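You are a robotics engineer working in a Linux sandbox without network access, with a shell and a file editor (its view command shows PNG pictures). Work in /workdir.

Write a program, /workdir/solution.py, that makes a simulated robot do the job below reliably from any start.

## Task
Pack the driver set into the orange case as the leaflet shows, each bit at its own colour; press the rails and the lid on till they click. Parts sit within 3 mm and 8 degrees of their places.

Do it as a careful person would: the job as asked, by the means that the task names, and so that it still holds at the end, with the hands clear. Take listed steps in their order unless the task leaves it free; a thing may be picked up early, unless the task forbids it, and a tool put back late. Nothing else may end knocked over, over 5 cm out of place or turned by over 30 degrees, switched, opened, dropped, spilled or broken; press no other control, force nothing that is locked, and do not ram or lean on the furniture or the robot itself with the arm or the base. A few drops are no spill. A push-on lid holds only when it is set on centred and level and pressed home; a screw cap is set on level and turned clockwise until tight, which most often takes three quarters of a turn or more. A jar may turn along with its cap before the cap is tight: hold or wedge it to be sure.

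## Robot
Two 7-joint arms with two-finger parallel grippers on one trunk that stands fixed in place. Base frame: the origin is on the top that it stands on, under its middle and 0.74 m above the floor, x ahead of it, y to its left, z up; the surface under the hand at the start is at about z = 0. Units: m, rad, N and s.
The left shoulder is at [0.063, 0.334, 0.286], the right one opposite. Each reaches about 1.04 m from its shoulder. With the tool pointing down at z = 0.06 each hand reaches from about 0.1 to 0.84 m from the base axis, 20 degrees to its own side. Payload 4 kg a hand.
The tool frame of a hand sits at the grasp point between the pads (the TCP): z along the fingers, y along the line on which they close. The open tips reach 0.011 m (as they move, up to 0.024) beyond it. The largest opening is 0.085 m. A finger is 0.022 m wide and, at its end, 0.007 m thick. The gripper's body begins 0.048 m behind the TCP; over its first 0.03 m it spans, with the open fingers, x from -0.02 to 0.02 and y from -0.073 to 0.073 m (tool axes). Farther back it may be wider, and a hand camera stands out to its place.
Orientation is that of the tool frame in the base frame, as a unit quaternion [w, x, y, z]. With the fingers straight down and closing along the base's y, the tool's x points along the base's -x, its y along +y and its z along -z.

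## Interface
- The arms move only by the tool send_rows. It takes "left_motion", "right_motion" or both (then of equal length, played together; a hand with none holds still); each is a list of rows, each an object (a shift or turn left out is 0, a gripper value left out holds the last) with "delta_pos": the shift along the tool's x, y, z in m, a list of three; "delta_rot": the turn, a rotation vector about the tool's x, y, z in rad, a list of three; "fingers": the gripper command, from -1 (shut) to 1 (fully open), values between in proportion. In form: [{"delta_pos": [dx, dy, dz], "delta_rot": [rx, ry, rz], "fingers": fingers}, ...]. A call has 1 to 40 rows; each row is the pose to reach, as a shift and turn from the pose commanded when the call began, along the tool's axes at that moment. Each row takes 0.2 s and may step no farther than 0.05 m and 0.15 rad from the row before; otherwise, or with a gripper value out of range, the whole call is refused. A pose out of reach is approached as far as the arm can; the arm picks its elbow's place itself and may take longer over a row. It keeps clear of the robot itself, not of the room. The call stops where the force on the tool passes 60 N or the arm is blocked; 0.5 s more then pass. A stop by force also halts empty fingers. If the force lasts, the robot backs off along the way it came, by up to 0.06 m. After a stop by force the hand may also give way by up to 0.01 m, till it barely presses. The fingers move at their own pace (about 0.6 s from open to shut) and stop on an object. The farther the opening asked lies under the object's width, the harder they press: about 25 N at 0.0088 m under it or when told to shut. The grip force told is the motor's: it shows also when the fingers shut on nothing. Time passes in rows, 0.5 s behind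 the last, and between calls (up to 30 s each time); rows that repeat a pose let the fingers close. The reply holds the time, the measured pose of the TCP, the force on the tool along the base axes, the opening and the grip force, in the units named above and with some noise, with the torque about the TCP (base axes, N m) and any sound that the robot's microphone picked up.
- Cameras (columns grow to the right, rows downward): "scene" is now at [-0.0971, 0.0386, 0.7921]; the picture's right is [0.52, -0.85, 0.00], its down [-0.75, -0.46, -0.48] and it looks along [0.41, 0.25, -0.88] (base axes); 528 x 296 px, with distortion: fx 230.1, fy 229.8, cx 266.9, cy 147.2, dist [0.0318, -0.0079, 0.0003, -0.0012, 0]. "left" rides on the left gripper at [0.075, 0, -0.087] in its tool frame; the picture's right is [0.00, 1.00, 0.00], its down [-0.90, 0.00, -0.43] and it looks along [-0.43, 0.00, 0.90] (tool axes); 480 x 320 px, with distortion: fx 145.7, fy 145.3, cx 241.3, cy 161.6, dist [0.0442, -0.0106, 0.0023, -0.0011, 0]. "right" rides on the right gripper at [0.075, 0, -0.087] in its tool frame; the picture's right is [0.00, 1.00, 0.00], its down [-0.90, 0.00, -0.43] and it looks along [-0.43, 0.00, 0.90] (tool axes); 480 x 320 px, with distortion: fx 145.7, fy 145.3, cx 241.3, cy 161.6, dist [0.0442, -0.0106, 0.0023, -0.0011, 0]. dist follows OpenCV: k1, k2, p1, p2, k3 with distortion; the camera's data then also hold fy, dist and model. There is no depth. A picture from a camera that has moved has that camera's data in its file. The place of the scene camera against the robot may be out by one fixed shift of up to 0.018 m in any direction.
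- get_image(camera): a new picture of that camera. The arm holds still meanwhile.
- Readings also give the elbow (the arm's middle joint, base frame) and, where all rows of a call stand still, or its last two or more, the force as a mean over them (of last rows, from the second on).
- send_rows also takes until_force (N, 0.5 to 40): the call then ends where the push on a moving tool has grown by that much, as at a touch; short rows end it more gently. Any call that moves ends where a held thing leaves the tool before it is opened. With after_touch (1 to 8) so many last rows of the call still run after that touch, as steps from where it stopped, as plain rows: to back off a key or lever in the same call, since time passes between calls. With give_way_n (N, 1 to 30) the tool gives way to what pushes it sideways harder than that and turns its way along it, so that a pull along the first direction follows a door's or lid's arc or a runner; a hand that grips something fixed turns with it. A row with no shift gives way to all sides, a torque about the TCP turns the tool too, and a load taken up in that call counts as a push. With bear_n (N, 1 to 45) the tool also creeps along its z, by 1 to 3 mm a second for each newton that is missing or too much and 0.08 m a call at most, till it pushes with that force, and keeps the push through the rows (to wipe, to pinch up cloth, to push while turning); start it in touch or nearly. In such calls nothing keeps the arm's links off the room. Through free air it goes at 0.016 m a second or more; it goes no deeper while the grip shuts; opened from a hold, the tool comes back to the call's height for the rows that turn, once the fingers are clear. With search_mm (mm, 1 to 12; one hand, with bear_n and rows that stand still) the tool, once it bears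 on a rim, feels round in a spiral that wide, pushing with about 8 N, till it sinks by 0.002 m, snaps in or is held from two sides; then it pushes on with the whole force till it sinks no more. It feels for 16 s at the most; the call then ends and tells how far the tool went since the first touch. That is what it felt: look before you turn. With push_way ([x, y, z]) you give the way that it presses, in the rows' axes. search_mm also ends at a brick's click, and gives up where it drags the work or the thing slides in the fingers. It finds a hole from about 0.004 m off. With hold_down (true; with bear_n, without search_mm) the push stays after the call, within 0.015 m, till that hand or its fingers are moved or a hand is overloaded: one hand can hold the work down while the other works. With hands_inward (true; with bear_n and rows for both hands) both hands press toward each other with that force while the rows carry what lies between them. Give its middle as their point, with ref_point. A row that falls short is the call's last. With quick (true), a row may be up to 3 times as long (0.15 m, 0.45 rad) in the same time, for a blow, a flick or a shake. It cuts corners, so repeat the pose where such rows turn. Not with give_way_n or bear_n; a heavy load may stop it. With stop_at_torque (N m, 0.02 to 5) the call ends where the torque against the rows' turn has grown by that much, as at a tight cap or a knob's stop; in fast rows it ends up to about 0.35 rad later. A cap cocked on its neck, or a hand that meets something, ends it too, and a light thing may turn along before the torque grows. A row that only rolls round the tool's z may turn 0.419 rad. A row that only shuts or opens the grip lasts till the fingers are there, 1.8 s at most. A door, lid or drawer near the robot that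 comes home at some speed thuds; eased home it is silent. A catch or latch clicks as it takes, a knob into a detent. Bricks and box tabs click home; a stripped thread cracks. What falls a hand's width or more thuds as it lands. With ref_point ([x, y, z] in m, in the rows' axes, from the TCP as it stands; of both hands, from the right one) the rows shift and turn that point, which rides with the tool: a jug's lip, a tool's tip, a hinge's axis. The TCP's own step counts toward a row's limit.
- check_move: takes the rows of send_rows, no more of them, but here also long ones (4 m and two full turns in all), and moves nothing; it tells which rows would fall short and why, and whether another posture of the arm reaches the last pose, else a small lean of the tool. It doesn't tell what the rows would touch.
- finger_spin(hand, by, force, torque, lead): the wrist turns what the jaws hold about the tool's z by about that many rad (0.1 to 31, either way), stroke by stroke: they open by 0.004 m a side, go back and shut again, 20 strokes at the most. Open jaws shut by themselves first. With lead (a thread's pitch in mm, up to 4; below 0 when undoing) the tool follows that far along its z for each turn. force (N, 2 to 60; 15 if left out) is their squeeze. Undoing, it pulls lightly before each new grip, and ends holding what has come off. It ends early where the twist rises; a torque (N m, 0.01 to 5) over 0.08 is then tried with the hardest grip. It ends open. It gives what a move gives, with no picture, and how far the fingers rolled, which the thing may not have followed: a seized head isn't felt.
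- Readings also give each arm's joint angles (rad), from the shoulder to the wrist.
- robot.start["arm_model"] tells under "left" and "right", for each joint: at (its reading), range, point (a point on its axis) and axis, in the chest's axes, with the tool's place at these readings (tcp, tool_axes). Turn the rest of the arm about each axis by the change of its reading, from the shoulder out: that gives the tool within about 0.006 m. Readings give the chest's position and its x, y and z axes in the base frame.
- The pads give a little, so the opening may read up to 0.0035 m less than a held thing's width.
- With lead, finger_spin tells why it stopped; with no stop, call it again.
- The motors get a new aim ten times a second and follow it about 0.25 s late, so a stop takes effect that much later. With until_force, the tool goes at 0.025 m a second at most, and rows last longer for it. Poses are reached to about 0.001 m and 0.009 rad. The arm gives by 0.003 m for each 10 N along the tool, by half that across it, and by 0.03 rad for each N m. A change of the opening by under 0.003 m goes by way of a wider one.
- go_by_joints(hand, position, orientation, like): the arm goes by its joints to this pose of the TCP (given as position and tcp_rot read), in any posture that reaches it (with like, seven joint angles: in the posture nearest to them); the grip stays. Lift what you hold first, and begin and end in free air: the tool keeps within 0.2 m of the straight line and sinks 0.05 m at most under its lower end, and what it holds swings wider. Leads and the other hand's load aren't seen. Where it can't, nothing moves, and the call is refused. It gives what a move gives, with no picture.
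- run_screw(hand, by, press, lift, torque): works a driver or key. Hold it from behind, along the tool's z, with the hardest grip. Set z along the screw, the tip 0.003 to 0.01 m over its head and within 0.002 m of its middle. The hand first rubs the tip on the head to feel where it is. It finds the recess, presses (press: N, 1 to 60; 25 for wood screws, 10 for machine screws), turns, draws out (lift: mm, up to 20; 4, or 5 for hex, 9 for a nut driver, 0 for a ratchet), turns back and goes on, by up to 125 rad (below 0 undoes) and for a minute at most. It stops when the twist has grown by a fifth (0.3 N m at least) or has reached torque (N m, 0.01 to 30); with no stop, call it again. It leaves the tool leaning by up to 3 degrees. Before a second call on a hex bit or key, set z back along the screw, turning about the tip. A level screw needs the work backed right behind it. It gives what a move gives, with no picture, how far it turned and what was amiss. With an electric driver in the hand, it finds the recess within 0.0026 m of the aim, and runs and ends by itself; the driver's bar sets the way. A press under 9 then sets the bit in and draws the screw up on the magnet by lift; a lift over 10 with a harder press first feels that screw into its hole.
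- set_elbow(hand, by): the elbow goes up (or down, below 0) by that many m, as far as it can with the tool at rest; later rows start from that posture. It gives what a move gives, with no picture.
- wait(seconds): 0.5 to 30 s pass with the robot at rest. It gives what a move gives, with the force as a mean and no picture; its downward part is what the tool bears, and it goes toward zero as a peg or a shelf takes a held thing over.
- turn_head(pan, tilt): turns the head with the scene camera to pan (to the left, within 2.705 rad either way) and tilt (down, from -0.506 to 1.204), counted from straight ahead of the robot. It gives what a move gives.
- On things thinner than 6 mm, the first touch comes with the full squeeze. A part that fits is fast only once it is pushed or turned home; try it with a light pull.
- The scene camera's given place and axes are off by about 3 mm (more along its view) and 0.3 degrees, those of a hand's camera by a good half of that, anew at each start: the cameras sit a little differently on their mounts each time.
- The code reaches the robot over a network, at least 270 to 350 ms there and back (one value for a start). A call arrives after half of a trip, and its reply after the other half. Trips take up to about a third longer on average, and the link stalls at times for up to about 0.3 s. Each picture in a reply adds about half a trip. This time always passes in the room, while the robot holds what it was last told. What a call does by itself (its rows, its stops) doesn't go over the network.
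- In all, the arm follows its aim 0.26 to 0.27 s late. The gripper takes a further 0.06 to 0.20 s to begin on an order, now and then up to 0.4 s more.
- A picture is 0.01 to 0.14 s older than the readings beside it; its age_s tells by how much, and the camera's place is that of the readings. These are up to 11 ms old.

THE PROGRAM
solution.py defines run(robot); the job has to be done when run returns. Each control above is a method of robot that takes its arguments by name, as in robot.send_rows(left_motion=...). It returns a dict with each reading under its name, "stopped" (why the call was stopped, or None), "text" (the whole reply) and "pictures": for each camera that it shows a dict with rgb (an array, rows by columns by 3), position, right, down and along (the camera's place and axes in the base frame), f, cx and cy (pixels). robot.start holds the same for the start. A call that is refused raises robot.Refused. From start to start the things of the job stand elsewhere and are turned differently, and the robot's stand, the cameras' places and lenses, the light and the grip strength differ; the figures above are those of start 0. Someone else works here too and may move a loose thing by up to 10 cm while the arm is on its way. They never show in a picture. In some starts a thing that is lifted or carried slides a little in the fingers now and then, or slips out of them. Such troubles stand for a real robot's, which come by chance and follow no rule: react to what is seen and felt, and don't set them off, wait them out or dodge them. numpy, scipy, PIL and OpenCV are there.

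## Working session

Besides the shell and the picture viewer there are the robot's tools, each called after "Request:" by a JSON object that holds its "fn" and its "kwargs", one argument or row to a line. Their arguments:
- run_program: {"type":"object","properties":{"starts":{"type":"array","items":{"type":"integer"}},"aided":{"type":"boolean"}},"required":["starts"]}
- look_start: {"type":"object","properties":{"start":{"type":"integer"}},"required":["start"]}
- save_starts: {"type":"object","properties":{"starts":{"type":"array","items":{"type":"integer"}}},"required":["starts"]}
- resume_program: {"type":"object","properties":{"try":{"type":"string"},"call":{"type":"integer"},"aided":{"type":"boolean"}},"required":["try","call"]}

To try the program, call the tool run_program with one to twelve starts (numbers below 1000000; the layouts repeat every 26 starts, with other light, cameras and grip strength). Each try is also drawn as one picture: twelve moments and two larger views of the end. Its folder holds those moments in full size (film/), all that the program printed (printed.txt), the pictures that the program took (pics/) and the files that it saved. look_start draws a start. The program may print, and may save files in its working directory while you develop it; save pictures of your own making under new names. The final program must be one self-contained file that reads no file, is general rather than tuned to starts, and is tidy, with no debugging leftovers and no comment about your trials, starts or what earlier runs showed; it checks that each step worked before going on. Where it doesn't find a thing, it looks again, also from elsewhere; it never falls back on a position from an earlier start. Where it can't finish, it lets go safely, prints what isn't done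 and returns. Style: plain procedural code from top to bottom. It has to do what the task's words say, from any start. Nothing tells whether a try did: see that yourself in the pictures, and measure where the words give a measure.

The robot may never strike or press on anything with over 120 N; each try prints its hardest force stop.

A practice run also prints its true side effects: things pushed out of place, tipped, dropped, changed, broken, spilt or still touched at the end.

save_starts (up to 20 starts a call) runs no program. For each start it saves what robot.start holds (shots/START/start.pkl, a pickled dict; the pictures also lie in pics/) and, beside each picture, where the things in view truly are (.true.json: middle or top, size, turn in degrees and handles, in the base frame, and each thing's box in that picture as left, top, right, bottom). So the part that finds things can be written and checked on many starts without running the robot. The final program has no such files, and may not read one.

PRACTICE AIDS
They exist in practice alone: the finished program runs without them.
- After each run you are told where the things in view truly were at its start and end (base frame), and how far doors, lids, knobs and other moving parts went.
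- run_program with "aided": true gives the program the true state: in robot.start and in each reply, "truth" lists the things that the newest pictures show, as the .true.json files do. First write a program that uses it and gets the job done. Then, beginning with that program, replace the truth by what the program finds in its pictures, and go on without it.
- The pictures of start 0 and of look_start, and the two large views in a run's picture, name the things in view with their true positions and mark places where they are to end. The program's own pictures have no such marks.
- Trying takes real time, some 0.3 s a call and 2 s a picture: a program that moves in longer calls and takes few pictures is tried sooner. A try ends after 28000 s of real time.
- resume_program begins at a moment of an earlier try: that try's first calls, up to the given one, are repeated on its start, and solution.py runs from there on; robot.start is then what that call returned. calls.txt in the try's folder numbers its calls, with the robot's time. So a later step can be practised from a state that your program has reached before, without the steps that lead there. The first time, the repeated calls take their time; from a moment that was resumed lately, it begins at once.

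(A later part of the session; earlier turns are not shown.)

```bash
cd /workdir && ls && wc -l src/*.py && ./sm.sh 032 | head -100
```

```text
cam.py
cr.py
dev.py
ed.py
ev.py
ex.sh
exp3.py
exp4.py
exp5.py
fell.py
harness.py
inject.py
inject2.py
lib0.py
lib1.py
lib2.py
ln.sh
mk23.py
mk26.py
mk40.py
pics
pk.py
reg.py
runs
seg.py
shots
sl.py
sm.sh
solution.py
src
src_v15
src_v19
src_v23
src_v25
src_v26
src_v32
start0
sum9.py
t1.py
t10.py
t11.py
t12.py
t13.py
t14.py
t15.py
t16.py
t17.py
t18.py
t19.py
t2.py
t20.py
t21.py
t22.py
t23.py
t24.py
t25.py
t27.py
t28.py
t29.py
t3.py
t30.py
t31.py
t32.py
t33.py
t34.py
t35.py
t36.py
t37.py
t38.py
t39.py
t4.py
t40.py
t41.py
t42.py
t43.py
t44.py
t45.py
t46.py
t47.py
t48.py
t49.py
t5.py
t50.py
t51.py
t52.py
t53.py
t54.py
t55.py
t56.py
t57.py
t58.py
t59.py
t6.py
t60.py
t61.py
t62.py
t63.py
t64.py
t65.py
t66.py
t67.py
t68.py
t69.py
t7.py
t70.py
t71.py
t72.py
t73.py
t74.py
t75.py
t76.py
t8.py
t9.py
test_ho.py
tmp
up.py
vw.py
wd.py
   138 src/s1_shapes.py
   365 src/s2_vision.py
   309 src/s3_motion.py
   580 src/s4_find.py
   230 src/s5_plan.py
   381 src/s6_job.py
  2003 total
start316 off {} | ratchet plans2 SLIP | socket 8 pecks3 plans4 SLIP,SLIP | socket 10 plans4 SLIP | socket 12 plans2 SLIP | socket 14 plans3 SLIP | extension plans2 | yellow pecks5 | lid plans4 SLIP | The set is packed and the lid is on. | real 3309 cpu 320 MB 375
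start317 off {} | long rail pecks3 | socket 17 pecks3 plans2 SLIP | orange plans4 thud,SLIP,refused,refused,refused,refused | The socket 12 has to be packed again. | The yellow has to be packed again. | The socket 10 has to be packed again. | The orange has to be packed again. | socket 10 plans10 SLIP | orange pecks3 | green plans2 | The socket 12 has to be packed again. | The green has to be packed again. | The socket 14 has to be packed again. | The yellow has to be packed again. | socket 12 plans7 SLIP | blue plans2 | Traceback (most recent call last): | TimeoutError: dev limit | real 4057 cpu 464 MB 376
start318 off {} | socket 14 pop | extension plans2 | The socket 14 has to be packed again. | socket 14 plans2 thud,SLIP | The socket 14 has to be packed again. | The socket 14 has to be packed again. | The socket 14 has to be packed again. | The socket 14 has to be packed again. | The socket 14 has to be packed again. | The socket 14 has to be packed again. | The socket 14 has to be packed again. | The socket 14 has to be packed again. | The socket 14 has to be packed again. | The socket 14 has to be packed again. | The extension has to be packed again. | The socket 17 has to be packed again. | socket 17 plans5 SLIP | blue pecks4 plans2 | purple pecks5 | The driver has to be packed again. | The ratchet has to be packed again. | ratchet plans8 SLIP | pink plans2 | Traceback (most recent call last): | TimeoutError: dev limit | real 4294 cpu 627 MB 374
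start319 off {} | long rail !!True -0.3 -1.2 40.0 yaw 0 tilt 0 clicks 1 t 384.7 call 134 plans2 | socket 12 pecks4 | The socket 14 has to be packed again. | socket 14 plans4 SLIP | green plans3 | The socket 14 has to be packed again. | The socket 17 has to be packed again. | The green has to be packed again. | socket 14 plans10 SLIP | socket 17 pop | green pecks3 plans4 SLIP | blue plans2 | The socket 14 has to be packed again. | socket 14 plans2 thud,SLIP | The socket 14 has to be packed again. | The socket 14 has to be packed again. | The socket 14 has to be packed again. | The socket 14 has to be packed again. | The socket 14 has to be packed again. | The socket 14 has to be packed again. | Traceback (most recent call last): | TimeoutError: dev limit | real 4069 cpu 611 MB 376
start320 off {} | long rail plans2 | short rail pecks4 | The ratchet has to be packed again. | ratchet pecks33 plans7 SLIP | Traceback (most recent call last): | TimeoutError: dev limit | real 3907 cpu 294 MB 374
start321 off {'green': 4} | long rail plans5 | ratchet plans2 | socket 8 !!False -50.5 12.8 -11.0 yaw 0 tilt 90 clicks 2 t 986.6 call 316 SLIP | socket 8 !!False -50.5 12.8 -11.0 yaw 0 tilt 90 clicks 2 t 1047.6 call 330 | socket 17 pecks3 plans2 SLIP | extension plans5 thud,SLIP | green pecks3 | blue pecks3 | socket 8 !!False -50.5 12.8 -11.0 yaw 0 tilt 90 clicks 2 t 2168.2 call 738 | socket 8 !!False -50.5 12.8 -11.0 yaw 0 tilt 90 clicks 2 t 2239.6 call 754 | Not done: socket 8, lid. | real 3067 cpu 425 MB 370
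start322 off {} | long rail plans2 SLIP | short rail plans3 SLIP | ratchet plans3 SLIP | driver plans4 SLIP | socket 10 plans2 | white pecks3 | lid plans3 SLIP | The set is packed and the lid is on. | real 2949 cpu 341 MB 375
start323 off {} | socket 8 plans4 SLIP | socket 10 plans2 SLIP | socket 12 plans4 SLIP,refused,refused | socket 17 plans3 SLIP | orange plans4 SLIP | pink pecks3 | lid plans5 SLIP | The set is packed and the lid is on. | real 3374 cpu 308 MB 374
start324 off {'yellow': 5} | long rail plans3 SLIP | short rail plans3 SLIP | ratchet plans3 SLIP | driver !!True -1.8 0.1 0.0 yaw 0 tilt 180 clicks 2 t 1127.7 call 390 plans2 SLIP | socket 8 pecks3 | extension pecks3 | green !!False 7.0 70.9 -22.0 yaw 0 tilt 32 clicks 2 t 1778.8 call 721 SLIP | blue pecks3 plans6 | white pecks3 | pink pecks3 | green plans4 | lid plans3 thud,SLIP | The set is packed and the lid is on. | real 3463 cpu 361 MB 375
start325 off {} | long rail !!False 7.2 42.5 -10.0 yaw 1 tilt 90 clicks 0 t 1134.2 call 364 SLIP | short rail pecks4 plans3 SLIP | ratchet plans3 SLIP | driver plans3 SLIP | extension plans2 | white pecks3 | Traceback (most recent call last): | TimeoutError: dev limit | real 4034 cpu 599 MB 375
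start326 off {} | long rail plans5 SLIP | short rail plans7 SLIP | ratchet plans4 SLIP,SLIP | driver plans2 SLIP | socket 17 pop | orange plans2 thud,SLIP | The socket 12 has to be packed again. | socket 12 plans2 SLIP | The socket 12 has to be packed again. | The socket 12 has to be packed again. | The socket 12 has to be packed again. | The socket 12 has to be packed again. | The socket 12 has to be packed again. | The socket 12 has to be packed again. | Traceback (most recent call last): | TimeoutError: dev limit | real 4065 cpu 633 MB 375
start327 off {} | short rail pecks3 plans4 SLIP | socket 8 plans2 SLIP | socket 10 plans4 SLIP | socket 12 !!False -31.2 82.5 -10.0 yaw 0 tilt 180 clicks 2 t 1848.2 call 681 SLIP | The socket 12 has to be packed again. | The socket 10 has to be packed again. | socket 10 pecks2 plans7 | socket 14 plans2 SLIP | socket 17 plans3 SLIP | extension !!False 417.3 -333.8 -10.0 yaw 0 tilt 90 clicks 2 t 3195.6 call 1193 SLIP | Traceback (most recent call last): | TimeoutError: dev limit | real 3933 cpu 384 MB 375
```

```bash
cd /workdir && cat ev.py && cat sm.sh && cat ln.sh && cat harness.py && cat inject2.py && cat ed.py
```

```text
import sys,re,glob
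# ev.py 026 [part]: one line per drop, with what followed
for d in sorted(glob.glob(f'/workdir/runs/{sys.argv[1]}*')):
    L=open(d+'/printed.txt',errors='replace').read().split('\n'); out=[]; last=None; cur=None
    for i,l in enumerate(L):
        t=None
        if 'slipped' in l: cur=l[4:].split(' has')[0]; t='\n  %d %s:'%(i+1,cur)
        elif cur is None and not l.startswith(('Not done','The set','Timeout')) and 'Error' not in l: continue
        elif l.startswith('TRUE') and ' | 1 pic' not in l: t='T'+re.sub(r'[. ]+',' ',re.search(r'\(.*\]',l)[0]).replace(', ',',').replace('[ ','[').replace(' ]',']').replace(') [',')[')
        elif l.startswith('M examine') and ' 1 pic' not in l:
            m=re.search(r'\| (\(.*?\)|None) \d pic \d+ margin (\S+).*?(err (\S+) (\S+) (\S+) tilt (\d+))? *$',l); e=m[3] and max(abs(float(m[k])) for k in(4,5,6))
            t='E'+m[1].replace(' ','')+(' m'+m[2])*(float(m[2])<0)+(' e%d/%s'%(e,m[7]) if e and e>2.5 else ' e?' if e is None else '')
        elif l.startswith('PLAN') and 'pitch' in l: t='p' if l[5:].startswith(cur) else 'p:'+l[5:].split(' (')[0].replace('socket ','s')
        elif l.startswith('PACK'):
            if '| False' in l: t='FAIL'+(':'+l[5:].split(' |')[0])*(not l[5:].startswith(cur))
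            elif l[5:].startswith(cur): t='OK'; cur=None
        elif 'packed again' in l: t='out:'+l[4:].split(' has')[0].replace('socket ','s')
        elif l.startswith('#'):
            f=l.split()
            if 'REFUSED' in l: t='refused'
            elif f[2]=='pick>glide' and 'touch' in l: t='touch'
            elif f[2].startswith('pick>let_go'): t='width'
            elif f[2].startswith('set_down>let_go'): t='set'
            elif 'stopped' in l and 'touch' not in l and 'left the tool' not in l: t='STOP'
        elif l.startswith(('Not done','The set','Timeout')) or 'Error' in l: t='\n  '+l[:60]
        if t and t!=last: out.append(t)
        last=t or last
    W=int(sys.argv[2]) if len(sys.argv)>2 else 230
    print('\n'.join(x[:W] for x in (d.split('start')[1]+' '.join(out)).split('\n')))
#!/bin/bash
# summary of runs: sm.sh 014
for d in /workdir/runs/$1*; do python - $d <<'P'
import sys,re
d=sys.argv[1]; L=open(d+'/printed.txt').read().split('\n'); out=[]; pecks=0; plans=0; notes=[]
for l in L:
    if l.startswith('EXPLORED'): out.append(re.sub(r' clutter.*','',l[9:]).replace('True missing set() ',''))
    elif l.startswith('CAL') and 'False' in l: out.append(l)
    elif l.startswith('PLAN') and 'None' not in l: plans+=1
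    elif l.startswith('#'):
        if 'feel_into_pocket>lower' in l: pecks+=1
        if 'REFUSED' in l: notes.append('refused')
        for m in re.findall(r'heard: ([^|]*)',l):
            if m.strip()!='snap': notes.append(m.strip())
        if 'stopped' in l and 'touch' not in l and 'left the tool' not in l: notes.append('STOP@'+l.split()[1])
    elif l.startswith('PACK'):
        n,r=l[5:].split(' | '); f=r.split(); bad=f[0]!='True'
        if f[0]=='skipped': bad=False
        if f[1]!='clicks' and not(n=='lid' and f[3]=='-10.0'): bad|=max(abs(float(x)) for x in f[1:4])>2.2 or int(f[7])>4 or min(abs(int(f[5])),abs(int(f[5])-180) if n=='lid' else 99)>3
        if bad or pecks>1 or plans>1 or notes: out.append('%s%s%s%s%s'%(n,' !!'+r if bad else '',' pecks%d'%pecks if pecks>1 else '',' plans%d'%plans if plans>1 else '',' '+','.join(notes) if notes else ''))
        pecks=plans=0; notes=[]
    elif l.startswith(('M ','CAL','PLAN','FINAL','D ','DROP','FELL')) or not l.strip(): pass
    elif 'slipped' in l: notes.append('SLIP')
    elif l.startswith('  '): pass
    else: out.append(l[:200])
print(d.split('_')[-1],' | '.join(out))
P
done
#!/bin/bash
# ln.sh run from to [regex]
sed -n "$2,$3p" runs/$1/printed.txt | grep -E "${4:-.}" | sed -E 's/stopped in row [0-9]+ \(\w+ hand\): //; s/insert>feel_into_pocket/F/; s/>glide//; s/, / /g; s/locate>//; s/look_at>travel/L/; s/ +/ /g; s/([^0-9])0\./\1./g; s/^# //; s/array//g' | cut -c1-${W:-170}

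# ======== dev harness
import pickle as _pk, time as _tm, traceback as _tb, sys as _sys, copy as _cp
_LIMIT=2600; _LOG=[]; _T={}; _TAG=['']; _STATES={}
_NM={'orange driver case':'case','eight millimetre socket':'socket 8','ten millimetre socket':'socket 10','twelve millimetre socket':'socket 12','fourteen millimetre socket':'socket 14','seventeen millimetre socket':'socket 17','extension bar':'extension','teal bit driver':'driver','long bit rail':'long rail','short bit rail':'short rail','clear case lid':'lid','long beech block':'block'}
def _nm(n): return _NM.get(n,n.replace(' collar bit',''))
def _tp(t): return np.array([*t['centre'][:2],t['foot_top_z'][0],np.radians(t['yaw'])])
def _stack(): return '>'.join(f.name for f in _tb.extract_stack()[:-2] if f.name[0] not in '_<' and f.filename==_stack.__code__.co_filename and f.name not in('run','pack_all','pack','try_packing','route','swing','snap','close_look'))
def _state(): return _cp.deepcopy({k:v for k,v in known.items() if k not in('robot','readings','biases','surveyed','case_view','hues')}|{'readings':{k:v for k,v in known['readings'].items() if k not in('pictures','truth','text')}})
class _Spy:
    def __init__(s,r):
        s.r=r; s.start=r.start; s.Refused=r.Refused; s.n=0; s.aided='truth' in r.start; s.last=None
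        for t in r.start.get('truth',[]): _T[_nm(t['name'])]=t
    def __getattr__(s,k):
        def _call(**kw):
            if s.aided and k=='get_image' and kw['camera']!='scene' and s.last!=kw['camera']:
                if s.last is None: s.r.turn_head(pan=0,tilt=-0.5); s.r.get_image(camera='scene'); s.r.turn_head(pan=0.4,tilt=1.0); s.n+=3
                s.r.get_image(camera='left' if kw['camera']=='right' else 'right'); s.n+=1; s.last=kw['camera']
            if known['readings']['clock']>_LIMIT: raise TimeoutError('dev limit')
            try: r=getattr(s.r,k)(**kw)
            except s.Refused as e:
                print('#',_stack(),'REFUSED',k,str(e)[:200],np.round(kw.get('position',0),3)); raise
            s.n+=1
            if k=='get_image':
                s.truth={_nm(t['name']):t for t in r.pop('truth',[])}; _T.update(s.truth); s.pic=dict(r['pictures'][kw['camera']]); 'heard' in r.get('text','') and print('IMAGE TEXT',r['text'][:300])
            elif k!='check_move':
                r.pop('truth',None); h=kw.get('hand') or ('left' if 'left_motion' in kw else 'right')
                ex=[l.replace('the force on the tool changed by as much as was asked','touch').split('; the commanded')[0][:140] for l in r['text'].split('\n') if l and not l.startswith(('clock','left_','right_','chest','head','left joints','right joints'))]
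                print('#',s.n,_stack(),h[0],r['clock'],r[h+'_position'],r[h+'_ft_force'],r[h+'_gripper_width'],' | '.join(ex))
            return r
        return _call
def _wrap(name,after):
    f=globals()[name]
    def _g(*a,**k):
        r=f(*a,**k); after(r,*a,**k); return r
    globals()[name]=_g
def _snap(v,camera):
    s=known['robot']; p=s.pic; p.update({k:v[k] for k in('eye','axes','tool') if k in v},tag=_TAG[0],stack=_stack(),hand=camera,truth=s.truth,call=s.n,state=_state()); _LOG.append(0); f=open('out.pkl','ab'); _pk.dump(p,f); f.close(); v['truth']=s.truth; v['no']=len(_LOG)-1
    print('#',s.n,_stack(),'pic',len(_LOG)-1)
def _measure(r,name,view,pose,rest=UPRIGHT):
    view=view[0]
    if 'likeliest' in _stack(): return
    t=view['truth'].get(name); e=''
    if t: d=r[0]-_tp(t); e='err %.1f %.1f %.1f %.1f tilt %d'%(*(1000*d[:3]),np.degrees(wrap(d[3]))*(not is_round(name)),t['tilt'])
    print('M',_stack(),'|',name,'|',rest,'pic',view['no'],'score %.2f shift %.1f'%(r[1]+LEAST_MATCH[name],1000*np.hypot(*(r[0]-pose)[:2])),e)
def _plan(r,name):
    print('PLAN',name,r and (r[0],'pitch',[round(float(np.arcsin(-s['axes'][2,0])),2) for s in r[2:]],'cost',[round(float(s['cost']),2) for s in r[2:]],'lift',[round(float((s['hover']-s['position'])[2]),2) for s in r[2:]],r[2]['pose'],r[3]['pose'],r[2]['rest'],r[3]['rest']))
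def _result(name):
    t=_T.get(name); c=_T.get('case')
    if not(t and c): return ''
    d=to_local(place_of(name,_tp(c)),_tp(t)[:3])*1000
    return '%.1f %.1f %.1f yaw %d tilt %d'%(*d,(not is_round(name))*((t['yaw']-c['yaw']+90)%360-90),t['tilt'])
def _pack(r,name): (not r or name in known['packed']) and print('PACK',name,'|',r,_result(name),'clicks',len(known['caught']),'t',known['readings']['clock'],'call',known['robot'].n)
def _lr(r,name,views,spot):
    t=([v['truth'][name] for v in views if name in v['truth']] or [None])[-1]; e=''
    if r[2] and t: c=corners_of(shape_of(name,r[2])); e='err %.1f %.1f %.1f tilt %d'%(*(1000*(to_world(r[1],(c.min(0)+c.max(0))/2)-t['centre'])),t['tilt'])
    print('M examine |',name,'|',r[2],len(views),'pic',views[0]['no'],'margin %.2f'%r[0],r[1],e)
_wrap('likeliest_rest',_lr); _wrap('newcomers',lambda r,n,a,b: print('M new',np.round(r,3)[...,:2].tolist(),n in b['truth'] and b['truth'][n]['centre']))
_wrap('shows_packed',lambda r,n,v: r<0.08 and print('M shows',n,round(r,2),'pic',v['no']))
_wrap('snap',_snap); _wrap('measure',_measure); _wrap('plan_packing',_plan); _wrap('plan_staging',_plan); _wrap('pack',_pack)
_wrap('calibrate',lambda r,h,v: print('CAL',h,r,known['mounts'][h]*1000))
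_wrap('explore',lambda r: print('EXPLORED',r,'missing',set(SHAPES)-set(known['poses']),'off',{n:round(1000*float(np.hypot(*(p-_tp(_T[n]))[:2]))) for n,p in known['poses'].items() if n in _T and np.hypot(*(p-_tp(_T[n]))[:2])>0.004},'clutter',[np.r_[b[0][:2],2*b[2]].round(2).tolist() for b in known['clutter']]))
_run=run
def run(robot):
    np.set_printoptions(precision=4,suppress=True,linewidth=200); t=_tm.time(); c=_tm.process_time()
    try: _run(_Spy(robot))
    except Exception: _tb.print_exc(file=_sys.stdout)
    finally:
        print('FINAL',{n:_result(n) for n in PLACES}); print('real',round(_tm.time()-t),'cpu',round(_tm.process_time()-c),'MB',__import__('resource').getrusage(0).ru_maxrss//1024); print(' '*3000)
# ======== drops over the case, truth-assisted recovery (dev only)
_LIMIT=3400; _ASSIST=False
_DONE=set(); _insert=insert; _RNG=[]
def _dropin(name,hand,grip,target):
    if not _RNG: _RNG.append(np.random.default_rng(int(abs(known['robot'].start['left_position'][0])*1e6+known['robot'].start['pictures']['scene']['rgb'].sum()))); _RNG.append(_RNG[0].integers(3))
    g=_RNG[0]; group=0 if not is_round(name) else 1 if name not in BIT_COLOURS else 2
    if name not in _DONE:
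        _DONE.add(name)
        if g.random()<(0.9 if name=="lid" else (0.85,0.55,0.45)[group] if group==_RNG[1] else 0.04):
            p,a=known['aims'][hand]; boxes=obstacles(name); balls=np.vstack([hand_balls(0.04),known['load']]); w=GRIPS[name][0]+0.012
            for _ in range(50):
                q=p+np.r_[g.normal(0,0.02,2),g.uniform(0,0.04)]; q[:2]+=(known['poses']['case']-p[[0,1,2,2]])[:2]*g.uniform(0,0.9)*(name in BIT_COLOURS); r=q+np.r_[g.normal(0,0.02,2),0]
                if all(joints_for(hand,x,a) is not None and clearance(boxes,x,a,balls)>0.004 and forearm_room(hand,joints_for(hand,x,a),boxes)>0.01 for x in np.r_[np.linspace(p,r,6)[1:],np.linspace(r,q,6)]): break
            else: q=r=p
            glide(hand,r); glide(hand,q,opening=w,step=0.008,hold=2); glide(hand,opening=0); glide(hand,opening=0,hold=3)
            print('DROP',name,'at',reading(hand,'position'))
            if not holds(hand): return
    return _insert(name,hand,grip,target)
insert=_dropin
def _true_rest(name,views,t):
    "pose and rest from the true centre and tilt; the way that it tilts comes from the pictures"
    opts=[]; T=t['tilt']
    for az in np.arange(0,360,10 if 4<T<176 else 360):
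        if is_round(name): yaw=np.radians(az); rest=(0,-T if min(abs(T-x) for x in(0,90,180))>8 else -90*round(T/90))
        else:
            n=np.array([np.sin(np.radians(T))*np.cos(np.radians(az)),np.sin(np.radians(T))*np.sin(np.radians(az)),np.cos(np.radians(T))]); yaw=np.radians(t['yaw'])
            rest=(int(round(np.degrees(np.arctan2(n[1],n[2])))),int(round(-np.degrees(np.arcsin(n[0])))))
            if name=='driver': rest=(0,rest[1])
            for b in [UPRIGHT]+FALLEN_RESTS[name]:
                if abs((np.subtract(b,rest)+180)%360-180).max()<5: rest=b
        c=corners_of(SHAPES[name]); f=part_frame(name,np.r_[0,0,0,yaw],rest); pose=np.r_[t['centre']-(f[0]+f[1]@((c.min(0)+c.max(0))/2)),yaw]
        if pose[2]<0.002: pose[2]=0
        opts.append((np.concatenate([match_edges(matte(v) if is_on_its_side(name,rest) else v,shape_of(name,rest),pose,1,FOAM)['alike'] for v in views]+[[0]]).mean(),pose,rest))
    return max(opts,key=lambda o:o[0])
if _ASSIST:
    _lr0=likeliest_rest; _nc0=newcomers
    def _incase(t): return t and is_near_case(np.array(t['centre']),0.004+0.06*(t['tilt']%90 not in(0,1,89) or t['foot_top_z'][0]>0.004))
    def likeliest_rest(name,views,spot):
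        t=([v['truth'][name] for v in views if name in v['truth']] or [None])[-1]
        if not _incase(t): return _lr0(name,views,spot)
        if np.hypot(*(t['centre']-spot[:3])[:2])>0.06: return -1,None,None
        r=_true_rest(name,views,t); print('TRUE',name,'|',len(views),'pic',views[0]['no'],'score %.2f'%r[0],r[2],np.round(1000*to_local(known['poses']['case'],r[1][:3])),'yaw %d'%np.degrees(wrap(r[1][3]-known['poses']['case'][3])),'tilt',t['tilt']); return 1,r[1],r[2]
    def newcomers(name,a,b):
        r=_nc0(name,a,b); t=b['truth'].get(name)
        return [np.array(t['centre'])] if _incase(t) else r
import glob
def sub(a,b,f=None):
    fs=[f] if f else [f for f in sorted(glob.glob('/workdir/src/s*.py')) if a in open(f).read()]
    assert len(fs)==1,(a,fs); s=open(fs[0]).read(); assert s.count(a)==1,(a,s.count(a)); open(fs[0],'w').write(s.replace(a,b))
def put(text,name=None):
    "replace the function (named, or first defined in text) by text"
    import re
    name=name or re.search(r'def (\w+)\(',text)[1]
    for f in sorted(glob.glob('/workdir/src/s*.py')):
        s=open(f).read(); m=re.search(r'^def %s\(.*\n(?:(?:[ \t].*)?\n)*'%name,s,re.M)
        if m:
            tail=s[m.end():]; t=text.strip('\n')
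            open(f,'w').write((s[:m.start()]+(t+'\n\n\n' if t else '')+tail).rstrip('\n')+'\n'); return
    raise KeyError(name)
```

```bash
cd /workdir && cat src/s6_job.py
```

```text
# ---------------------------------------------------------------- handling a part

SEATED = 0.6  # a part is in once it has sunk by this share of its pocket's depth
BEVEL = 0.0014  # how far a part sinks beside a pocket that it only just misses
LONGEST_SLIDE = 0.016  # a part that has slid farther down in the fingers is taken up anew
TRIES = 12  # at one part, before the others have their turn


def holds(hand):
    """Whether the part is still in the fingers; if not, it is to be sought along the way that the hand came."""
    name = known["held"]
    if name and reading(hand, "gripper_width") < 0.004:
        print(f"The {name} has slipped out of the fingers.")
        known.update(held=None, load=np.zeros((0, 4)))
        known["strayed"][name] = (2 * reading(hand, "position") + known["poses"][name][:3]) / 3
        glide(hand, reading(hand, "position") + 0.03 * UP, opening=LOOKING_GAP)
    return known["held"] is not None


def let_go(hand, stop):
    glide(hand, opening=stop["opening"])
    known.update(held=None, load=np.zeros((0, 4)))
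    glide(hand, np.r_[known["aims"][hand][0][:2], stop["hover"][2]], step=0.01)


def give_up_on(hand, stop):
    known["failures"].append((hand, stop["position"], stop["axes"]))


def mistaken_socket(name, width):
    """If the socket in the fingers has the width of another loose one, swap their names and tell so."""
    for other in SOCKETS if name in SOCKETS and name not in known["strayed"] else ():
        if other != name and abs(width - GRIPS[other][0]) < 0.001 and other not in known["packed"]:
            there = known["poses"].get(other), known["rests"].get(other)
            remember(other, known["poses"].pop(name), known["rests"][name])
            if there[0] is not None:
                remember(name, *there)
            return True
    return False


def still_there(name, view):
    """Check, if the view shows it, that nobody has moved a part. A place doubted once and seen again is trusted."""
    pose = known["poses"][name]
    if not project(view, pose[:3])[1] or view["eye"][2] < 1.5 * corners_of(shape_of(name))[:, 2].max():
        return True
    seen, margin = measure(name, [view], pose, known["rests"][name])
    if margin > -0.4 * LEAST_MATCH[name] and np.hypot(*(seen - pose)[:2]) < 0.005:
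        return True
    doubted, known["doubted"] = known["doubted"], pose
    return doubted is not None and np.hypot(*(doubted - pose)[:2]) < 0.003


def pick(name, hand, grip, source):
    """Take a part up; gives the tool's frame in the part as it came about, or None."""
    if not travel(hand, source["hover"], source["axes"]):
        return give_up_on(hand, source)
    glide(hand, opening=source["opening"])
    if not still_there(name, snap(hand)):
        return None
    glide(hand, source["position"], step=0.005, until_force=4)
    if np.linalg.norm(reading(hand, "position") - source["position"]) > 0.003:
        glide(hand, source["hover"])
        return give_up_on(hand, source)
    glide(hand, opening=0)
    felt = reading(hand, "gripper_width")
    if felt < 0.003:
        known["mirages"].setdefault(name, []).append(source["pose"])
    if mistaken_socket(name, felt) or abs(felt - width_in(name, grip)) > 0.0035:
        let_go(hand, source)
        return give_up_on(hand, source)
    miss = (reading(hand, "position") - source["position"]) @ source["axes"]
    grip = compose(grip, (miss * (1, 0, 1), np.eye(3)))
    known.update(held=name, load=load_balls(name, grip))
    glide(hand, source["hover"], step=0.01)
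    known["caught"].discard(name)
    known["mirages"].pop(name, None)
    return grip


def lower(hand, position, axes=None):
    """Go down until something is touched, at most to just under the position; gives the position reached."""
    glide(hand, position - 0.003 * UP, axes, step=0.002, until_force=3)
    return reading(hand, "position")


def likeliest_pocket(seat, axes, touches):
    """Where the pocket is, given these touches on its rim: the nearer they were, the deeper into its bevel."""
    shifts = raster((-0.005, -0.005), (0.0051, 0.0051), 0, 0.0002)
    belief = (1 + ((shifts @ axes / (0.001, 0.0007, 0.001)) ** 2).sum(-1)) ** -2
    top = max(touch[2] for touch in touches)
    for touch in touches:
        gap = np.linalg.norm((seat + shifts - touch)[..., :2], axis=-1)
        surprise = (min(top - touch[2], BEVEL) - np.clip(0.0021 - gap, 0, BEVEL)) / 0.0004
        belief *= (1 - 0.95 / (1 + (gap / 0.0006) ** 4)) * (0.1 + np.exp(-surprise ** 2 / 2))
    return seat + shifts.reshape(-1, 3)[cv2.GaussianBlur(belief, (0, 0), 2.5).argmax()]


def feel_into_pocket(name, hand, seat, axes, depth):
    """Lower the held part into its pocket; where it meets the rim, try where the pocket is likeliest now.

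    A part that has slid down in the fingers also stops early; a touch beside the pocket now and then tells that.
    """
    inward = -np.sign(PLACES[name][2] or 1) * about_z(known["poses"]["case"][3])[:, 1]
    aim, rim, touches = seat, seat[2] + depth, []
    for _ in range(32):
        touch = lower(hand, aim)
        if not holds(hand) or touch[2] > seat[2] + depth + LONGEST_SLIDE:
            break
        if touch[2] < rim - SEATED * depth or name in known["caught"]:
            return True
        if touch[2] > rim + 0.0018:
            rim, touches = touch[2], []
        touches.append(touch)
        if len(touches) % 8 == 1:
            aim, clear = seat + max(0.006, 0.3 * GRIPS[name][0]) * inward, touch[2] + depth + 0.002
        else:
            aim, clear = likeliest_pocket(seat, axes, touches), rim
        if touch[2] < clear - 0.002:
            glide(hand, np.r_[touch[:2], clear], step=0.005)
        glide(hand, np.r_[aim[:2], clear + 0.005], step=0.004)
    return False


def press_home(name, hand):
    """Press harder and harder until the catch holds; tells whether it does."""
    for force in CATCHES[name]:
        glide(hand, hold=6, bear_n=force, push_way=list(-known["aims"][hand][1][2]))
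        if name in known["caught"]:
            return True
    return False


def press_rail(name):
    """Press a rail that has sprung loose back in with the shut fingertips; tells whether it has clicked."""
    beside, boxes = obstacles("case", *known["packed"]), obstacles(name)
    options = [(hand, station(name, hand, grip, known["poses"][name], UPRIGHT, NARROW, beside, boxes))
               for hand in known["arms"] for _, _, grip in grips_for(name, "packing")]
    for hand, stop in sorted((option for option in options if option[1]), key=lambda option: option[1]["cost"]):
        if travel(hand, stop["hover"], stop["axes"]):
            glide(hand, opening=0)
            lower(hand, stop["position"])
            press_home(name, hand)
            glide(hand, stop["hover"], step=0.01)
            break
    return name in known["caught"]


def track_case(view):
    """Follow the small shifts of the case; tells whether it is still about there, as far as the view shows it."""
    pose, margin = measure("case", [view], known["poses"]["case"])
    if margin > -0.15:
        remember("case", pose)
    return margin > -0.15 or match_edges(view, case_with(known["packed"]), known["poses"]["case"], 1)["share"] < 0.22


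def count_as_packed(name):
    known["packed"].append(name)
    known["strayed"].pop(name, None)
    remember("case", known["poses"]["case"])


def count_as_loose(name):
    print(f"The {name} has to be packed again.")
    known["packed"].remove(name)
    known["strayed"][name] = known["poses"][name][:3]


def insert(name, hand, grip, target):
    """Put the held part, which hovers over its place, into the case; if that fails it is lifted again."""
    turn = target["pose"][3] - known["poses"]["case"][3]
    if not track_case(snap(hand)):
        return
    seat, axes = compose(part_frame(name, place_of(name, known["poses"]["case"]) + (0, 0, 0, turn), UPRIGHT), grip)
    glide(hand, np.r_[seat[:2], target["hover"][2] - 0.005], axes)
    depth = PLACES[name][4] / 1000
    short = max(depth - GRIPS[name][1], 0)  # by this much the fingertips meet the foam before the part is down
    done = holds(hand) and feel_into_pocket(name, hand, seat + short * UP, axes, depth - short)
    if done and (name not in CATCHES or press_home(name, hand)):
        let_go(hand, target)
        count_as_packed(name)
    elif holds(hand):
        glide(hand, np.r_[known["aims"][hand][0][:2], target["hover"][2]], step=0.01)


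def set_down(name, hand, grip, stop):
    """Stand the held part, which hovers over a free place, on what is under it."""
    position, axes = compose(part_frame(name, stop["pose"], stop["rest"]), grip)
    lower(hand, position - 0.005 * UP, axes)
    if holds(hand):
        remember(name, stop["pose"], stop["rest"])
        known["strayed"][name] = stop["pose"][:3]
        let_go(hand, stop)


def carry(hand, stop):
    arrived = holds(hand) and travel(hand, stop["hover"], stop["axes"])
    return holds(hand) and arrived


def hand_over(name, giver, meeting):
    """Pass the held part to the other hand; tells whether that has it. The empty hand gets out of the way."""
    taker, balls = other_hand(giver), np.vstack([hand_balls(HANDOVER_GAP), known["load"]])
    glide(taker, opening=HANDOVER_GAP)
    if not (holds(giver) and travel(giver, *meeting[giver]) and holds(giver)
            and route(taker, *drawn_back(*meeting[taker]), ball_boxes(*meeting[giver], balls))):
        return False
    glide(taker, meeting[taker][0], step=0.005, until_force=4)
    glide(taker, opening=0)
    taken = abs(reading(taker, "gripper_width") - GRIPS[name][0]) < 0.005
    empty = giver if taken else taker
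    glide(empty, opening=HANDOVER_GAP)
    glide(empty, *drawn_back(*meeting[empty]), step=0.01)
    park(empty, ball_boxes(*meeting[other_hand(empty)], balls))
    return taken


def make_room_for(name):
    """A packed part that hems a fallen one in and a plan to take it out again, or None for both."""
    gaps = {part: distances(stacked(boxes_of(part)), known["poses"][name][None, :3])[0]
            for part in known["packed"] if part not in CATCHES}
    for part in sorted(gaps, key=gaps.get):
        plan = gaps[part] < 0.025 and plan_staging(part)
        if plan:
            count_as_loose(part)
            return part, plan
    return None, None


def drag_clear(name):
    """Draw a part that the fingers cannot get round toward more room, with the shut fingertips on its top."""
    pose, rest = known["poses"][name], known["rests"][name]
    foot, frame = part_frame(name, pose, rest)
    points, beside = foot + filling(name) @ frame.T, neighbours(name, pose)
    way = max((to_world(turned, (0.02, 0, 0)) - pose[:3] for turned in turns_of(pose, 12)),
              key=lambda shift: distances(beside, points + shift / 2).min() + distances(beside, points + shift).min())
    top = to_world(pose, corners_of(shape_of(name)[:4])[:, 2].max() * UP)
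    for pitch, turned, hand in itertools.product(PITCHES, turns_of(pose, 12), known["arms"]):
        axes = tool_axes(turned[3], pitch)
        position = top - axes @ (0.011 * np.sign(pitch), 0, TCP_TO_TIP)
        stops = [position + shift + lift * UP for shift in (0, way) for lift in (0.05, 0)]
        postures = [joints_for(hand, stop, axes) for stop in stops]
        if all(joints is not None and forearm_room(hand, joints, beside) > 0.005
               and clearance(beside, stop, axes, hand_balls(0)) > 0 for stop, joints in zip(stops, postures)):
            if travel(hand, stops[0], axes):
                glide(hand, opening=0)
                touch = lower(hand, position - 0.005 * UP)
                if abs(touch[2] - position[2]) < 0.007:
                    glide(hand, touch + way, step=0.003, bear_n=4, push_way=list(-axes[2]))
                    remember(name, pose + np.r_[0.7 * way, 0], rest)
                    known["strayed"][name] = pose[:3]
                glide(hand, reading(hand, "position") + 0.05 * UP, step=0.01)
                glide(hand, opening=LOOKING_GAP)
                return True
    return False


def try_packing(name):
    """One try at a part: into its place if it can be held for that, else to a spot where it can.

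    Tells whether there was a way to try.
    """
    direct = plan_packing(name)
    plan = direct or plan_staging(name)
    if not plan or known["misses"].count(name) > 1:
        known["misses"] = [name]
        neighbour, unpacking = make_room_for(name)
        if unpacking:
            name, plan, direct = neighbour, unpacking, None
        elif not stands_on_end(name, known["rests"][name]) and drag_clear(name):
            return True
    if not plan:
        return False
    hand, grip, source, target = plan
    grip = pick(name, hand, grip, source)
    known["misses"] = [] if grip else known["misses"] + [name]
    overturned = is_overturned_ratchet(name, source["rest"])
    handover = grip and overturned and len(known["arms"]) == 2 and plan_handover(name, hand, grip)
    if handover and hand_over(name, hand, handover[0]):
        hand, (_, grip, target), source = other_hand(hand), handover, handover[2]
        known["load"] = load_balls(name, grip)
    if grip and carry(hand, target):
        (insert if direct else set_down)(name, hand, grip, target)
    if holds(hand):
        give_up_on(hand, target)
        if carry(hand, source):
            set_down(name, hand, grip, source)
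        elif holds(hand):
            here = reading(hand, "position")
            known["strayed"][name] = lower(hand, here * (1, 1, 0))
            let_go(hand, {**source, "hover": here})
        locate("case")
    return True


# ---------------------------------------------------------------- the job


def has_fallen_home(name):
    """Whether a part has come to rest in its own place. The lid has to be caught there; a rail is pressed later."""
    offset = known["poses"][name] - place_of(name, known["poses"]["case"])
    turn = 0 if is_round(name) else wrap(2 * offset[3]) / 2 if name == "lid" else wrap(offset[3])
    there = known["rests"][name] == UPRIGHT and np.linalg.norm(offset[:3]) < 0.002 and abs(turn) < 0.05
    return there and (name != "lid" or name in known["caught"])


def missing_parts():
    """The packed parts that three views of the case in a row miss in their places."""
    glide(known["hand"], opening=LOOKING_GAP)
    missing = list(known["packed"])
    for aside in (0, 0.06, -0.06):
        view = close_look("case", to_world(known["poses"]["case"], (0, aside, 0)))
        if view and aside == 0:
            known["case_view"] = view
        if not view or not track_case(view):
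            return []
        missing = [name for name in missing if shows_packed(name, view) < 0.03]
        if not missing:
            break
    return missing


def review():
    """Check what has been packed: by sight while the case is open, and the catches by what was heard."""
    if "lid" in known["packed"]:
        if "lid" not in known["caught"]:
            count_as_loose("lid")
        return
    for name in missing_parts():
        count_as_loose(name)
    for name, (_, colours) in RAILS.items():
        sprung = name in known["packed"] and name not in known["caught"]
        if sprung and not press_rail(name) and not set(colours) & set(known["packed"]):
            count_as_loose(name)


def pack(name):
    """Find a part and try to pack it; tells whether there was a way to try."""
    if not locate(name):
        known["unfound"].append(name)
        known["mirages"].pop(name, None)
        return False
    if has_fallen_home(name):
        count_as_packed(name)
    elif not try_packing(name):
        return False
    if name in known["packed"]:
        review()
    return True


def is_due(name):
    needed = PLACES if name == "lid" else [PLACES[name][0]]
    return name not in known["packed"] and all(part in (*known["packed"], "case", name) for part in needed)


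def pack_all():
    tries = dict.fromkeys(PLACES, 0)
    while "lid" not in known["packed"] and known["bumps"] < MOST_BUMPS:
        due = [name for name in PLACES if is_due(name) and tries[name] < 2 * TRIES]
        if not due or not ("case" in known["poses"] or locate("case")):
            break
        in_the_way = [name for name in due if name in known["poses"] and is_near_case(known["poses"][name], 0)]
        name = min(due, key=lambda part: (tries[part] // TRIES, part not in in_the_way))
        tries[name] += 1 if pack(name) else TRIES // 2


def run(robot):
    known.update(robot=robot, readings=dict(robot.start), arms=list(SHOULDERS), hand="left", held=None, bumps=0,
                 load=np.zeros((0, 4)), clutter=[], poses={}, rests={}, packed=[], strayed={}, failures=[],
                 caught=set(), doubted=None, case_view=None, hues={}, unfound=[], misses=[], mirages={},
                 mounts={hand: np.zeros(6) for hand in SHOULDERS}, biases={hand: [] for hand in SHOULDERS})
    known["aims"] = {hand: tool_pose(hand) for hand in SHOULDERS}
    if explore():
        pack_all()
    for hand in SHOULDERS:
        park(hand)
    left = [name for name in PLACES if name not in (known["caught"] if name in CATCHES else known["packed"])]
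    print("Not done: " + ", ".join(left) + "." if left else "The set is packed and the lid is on.")
```

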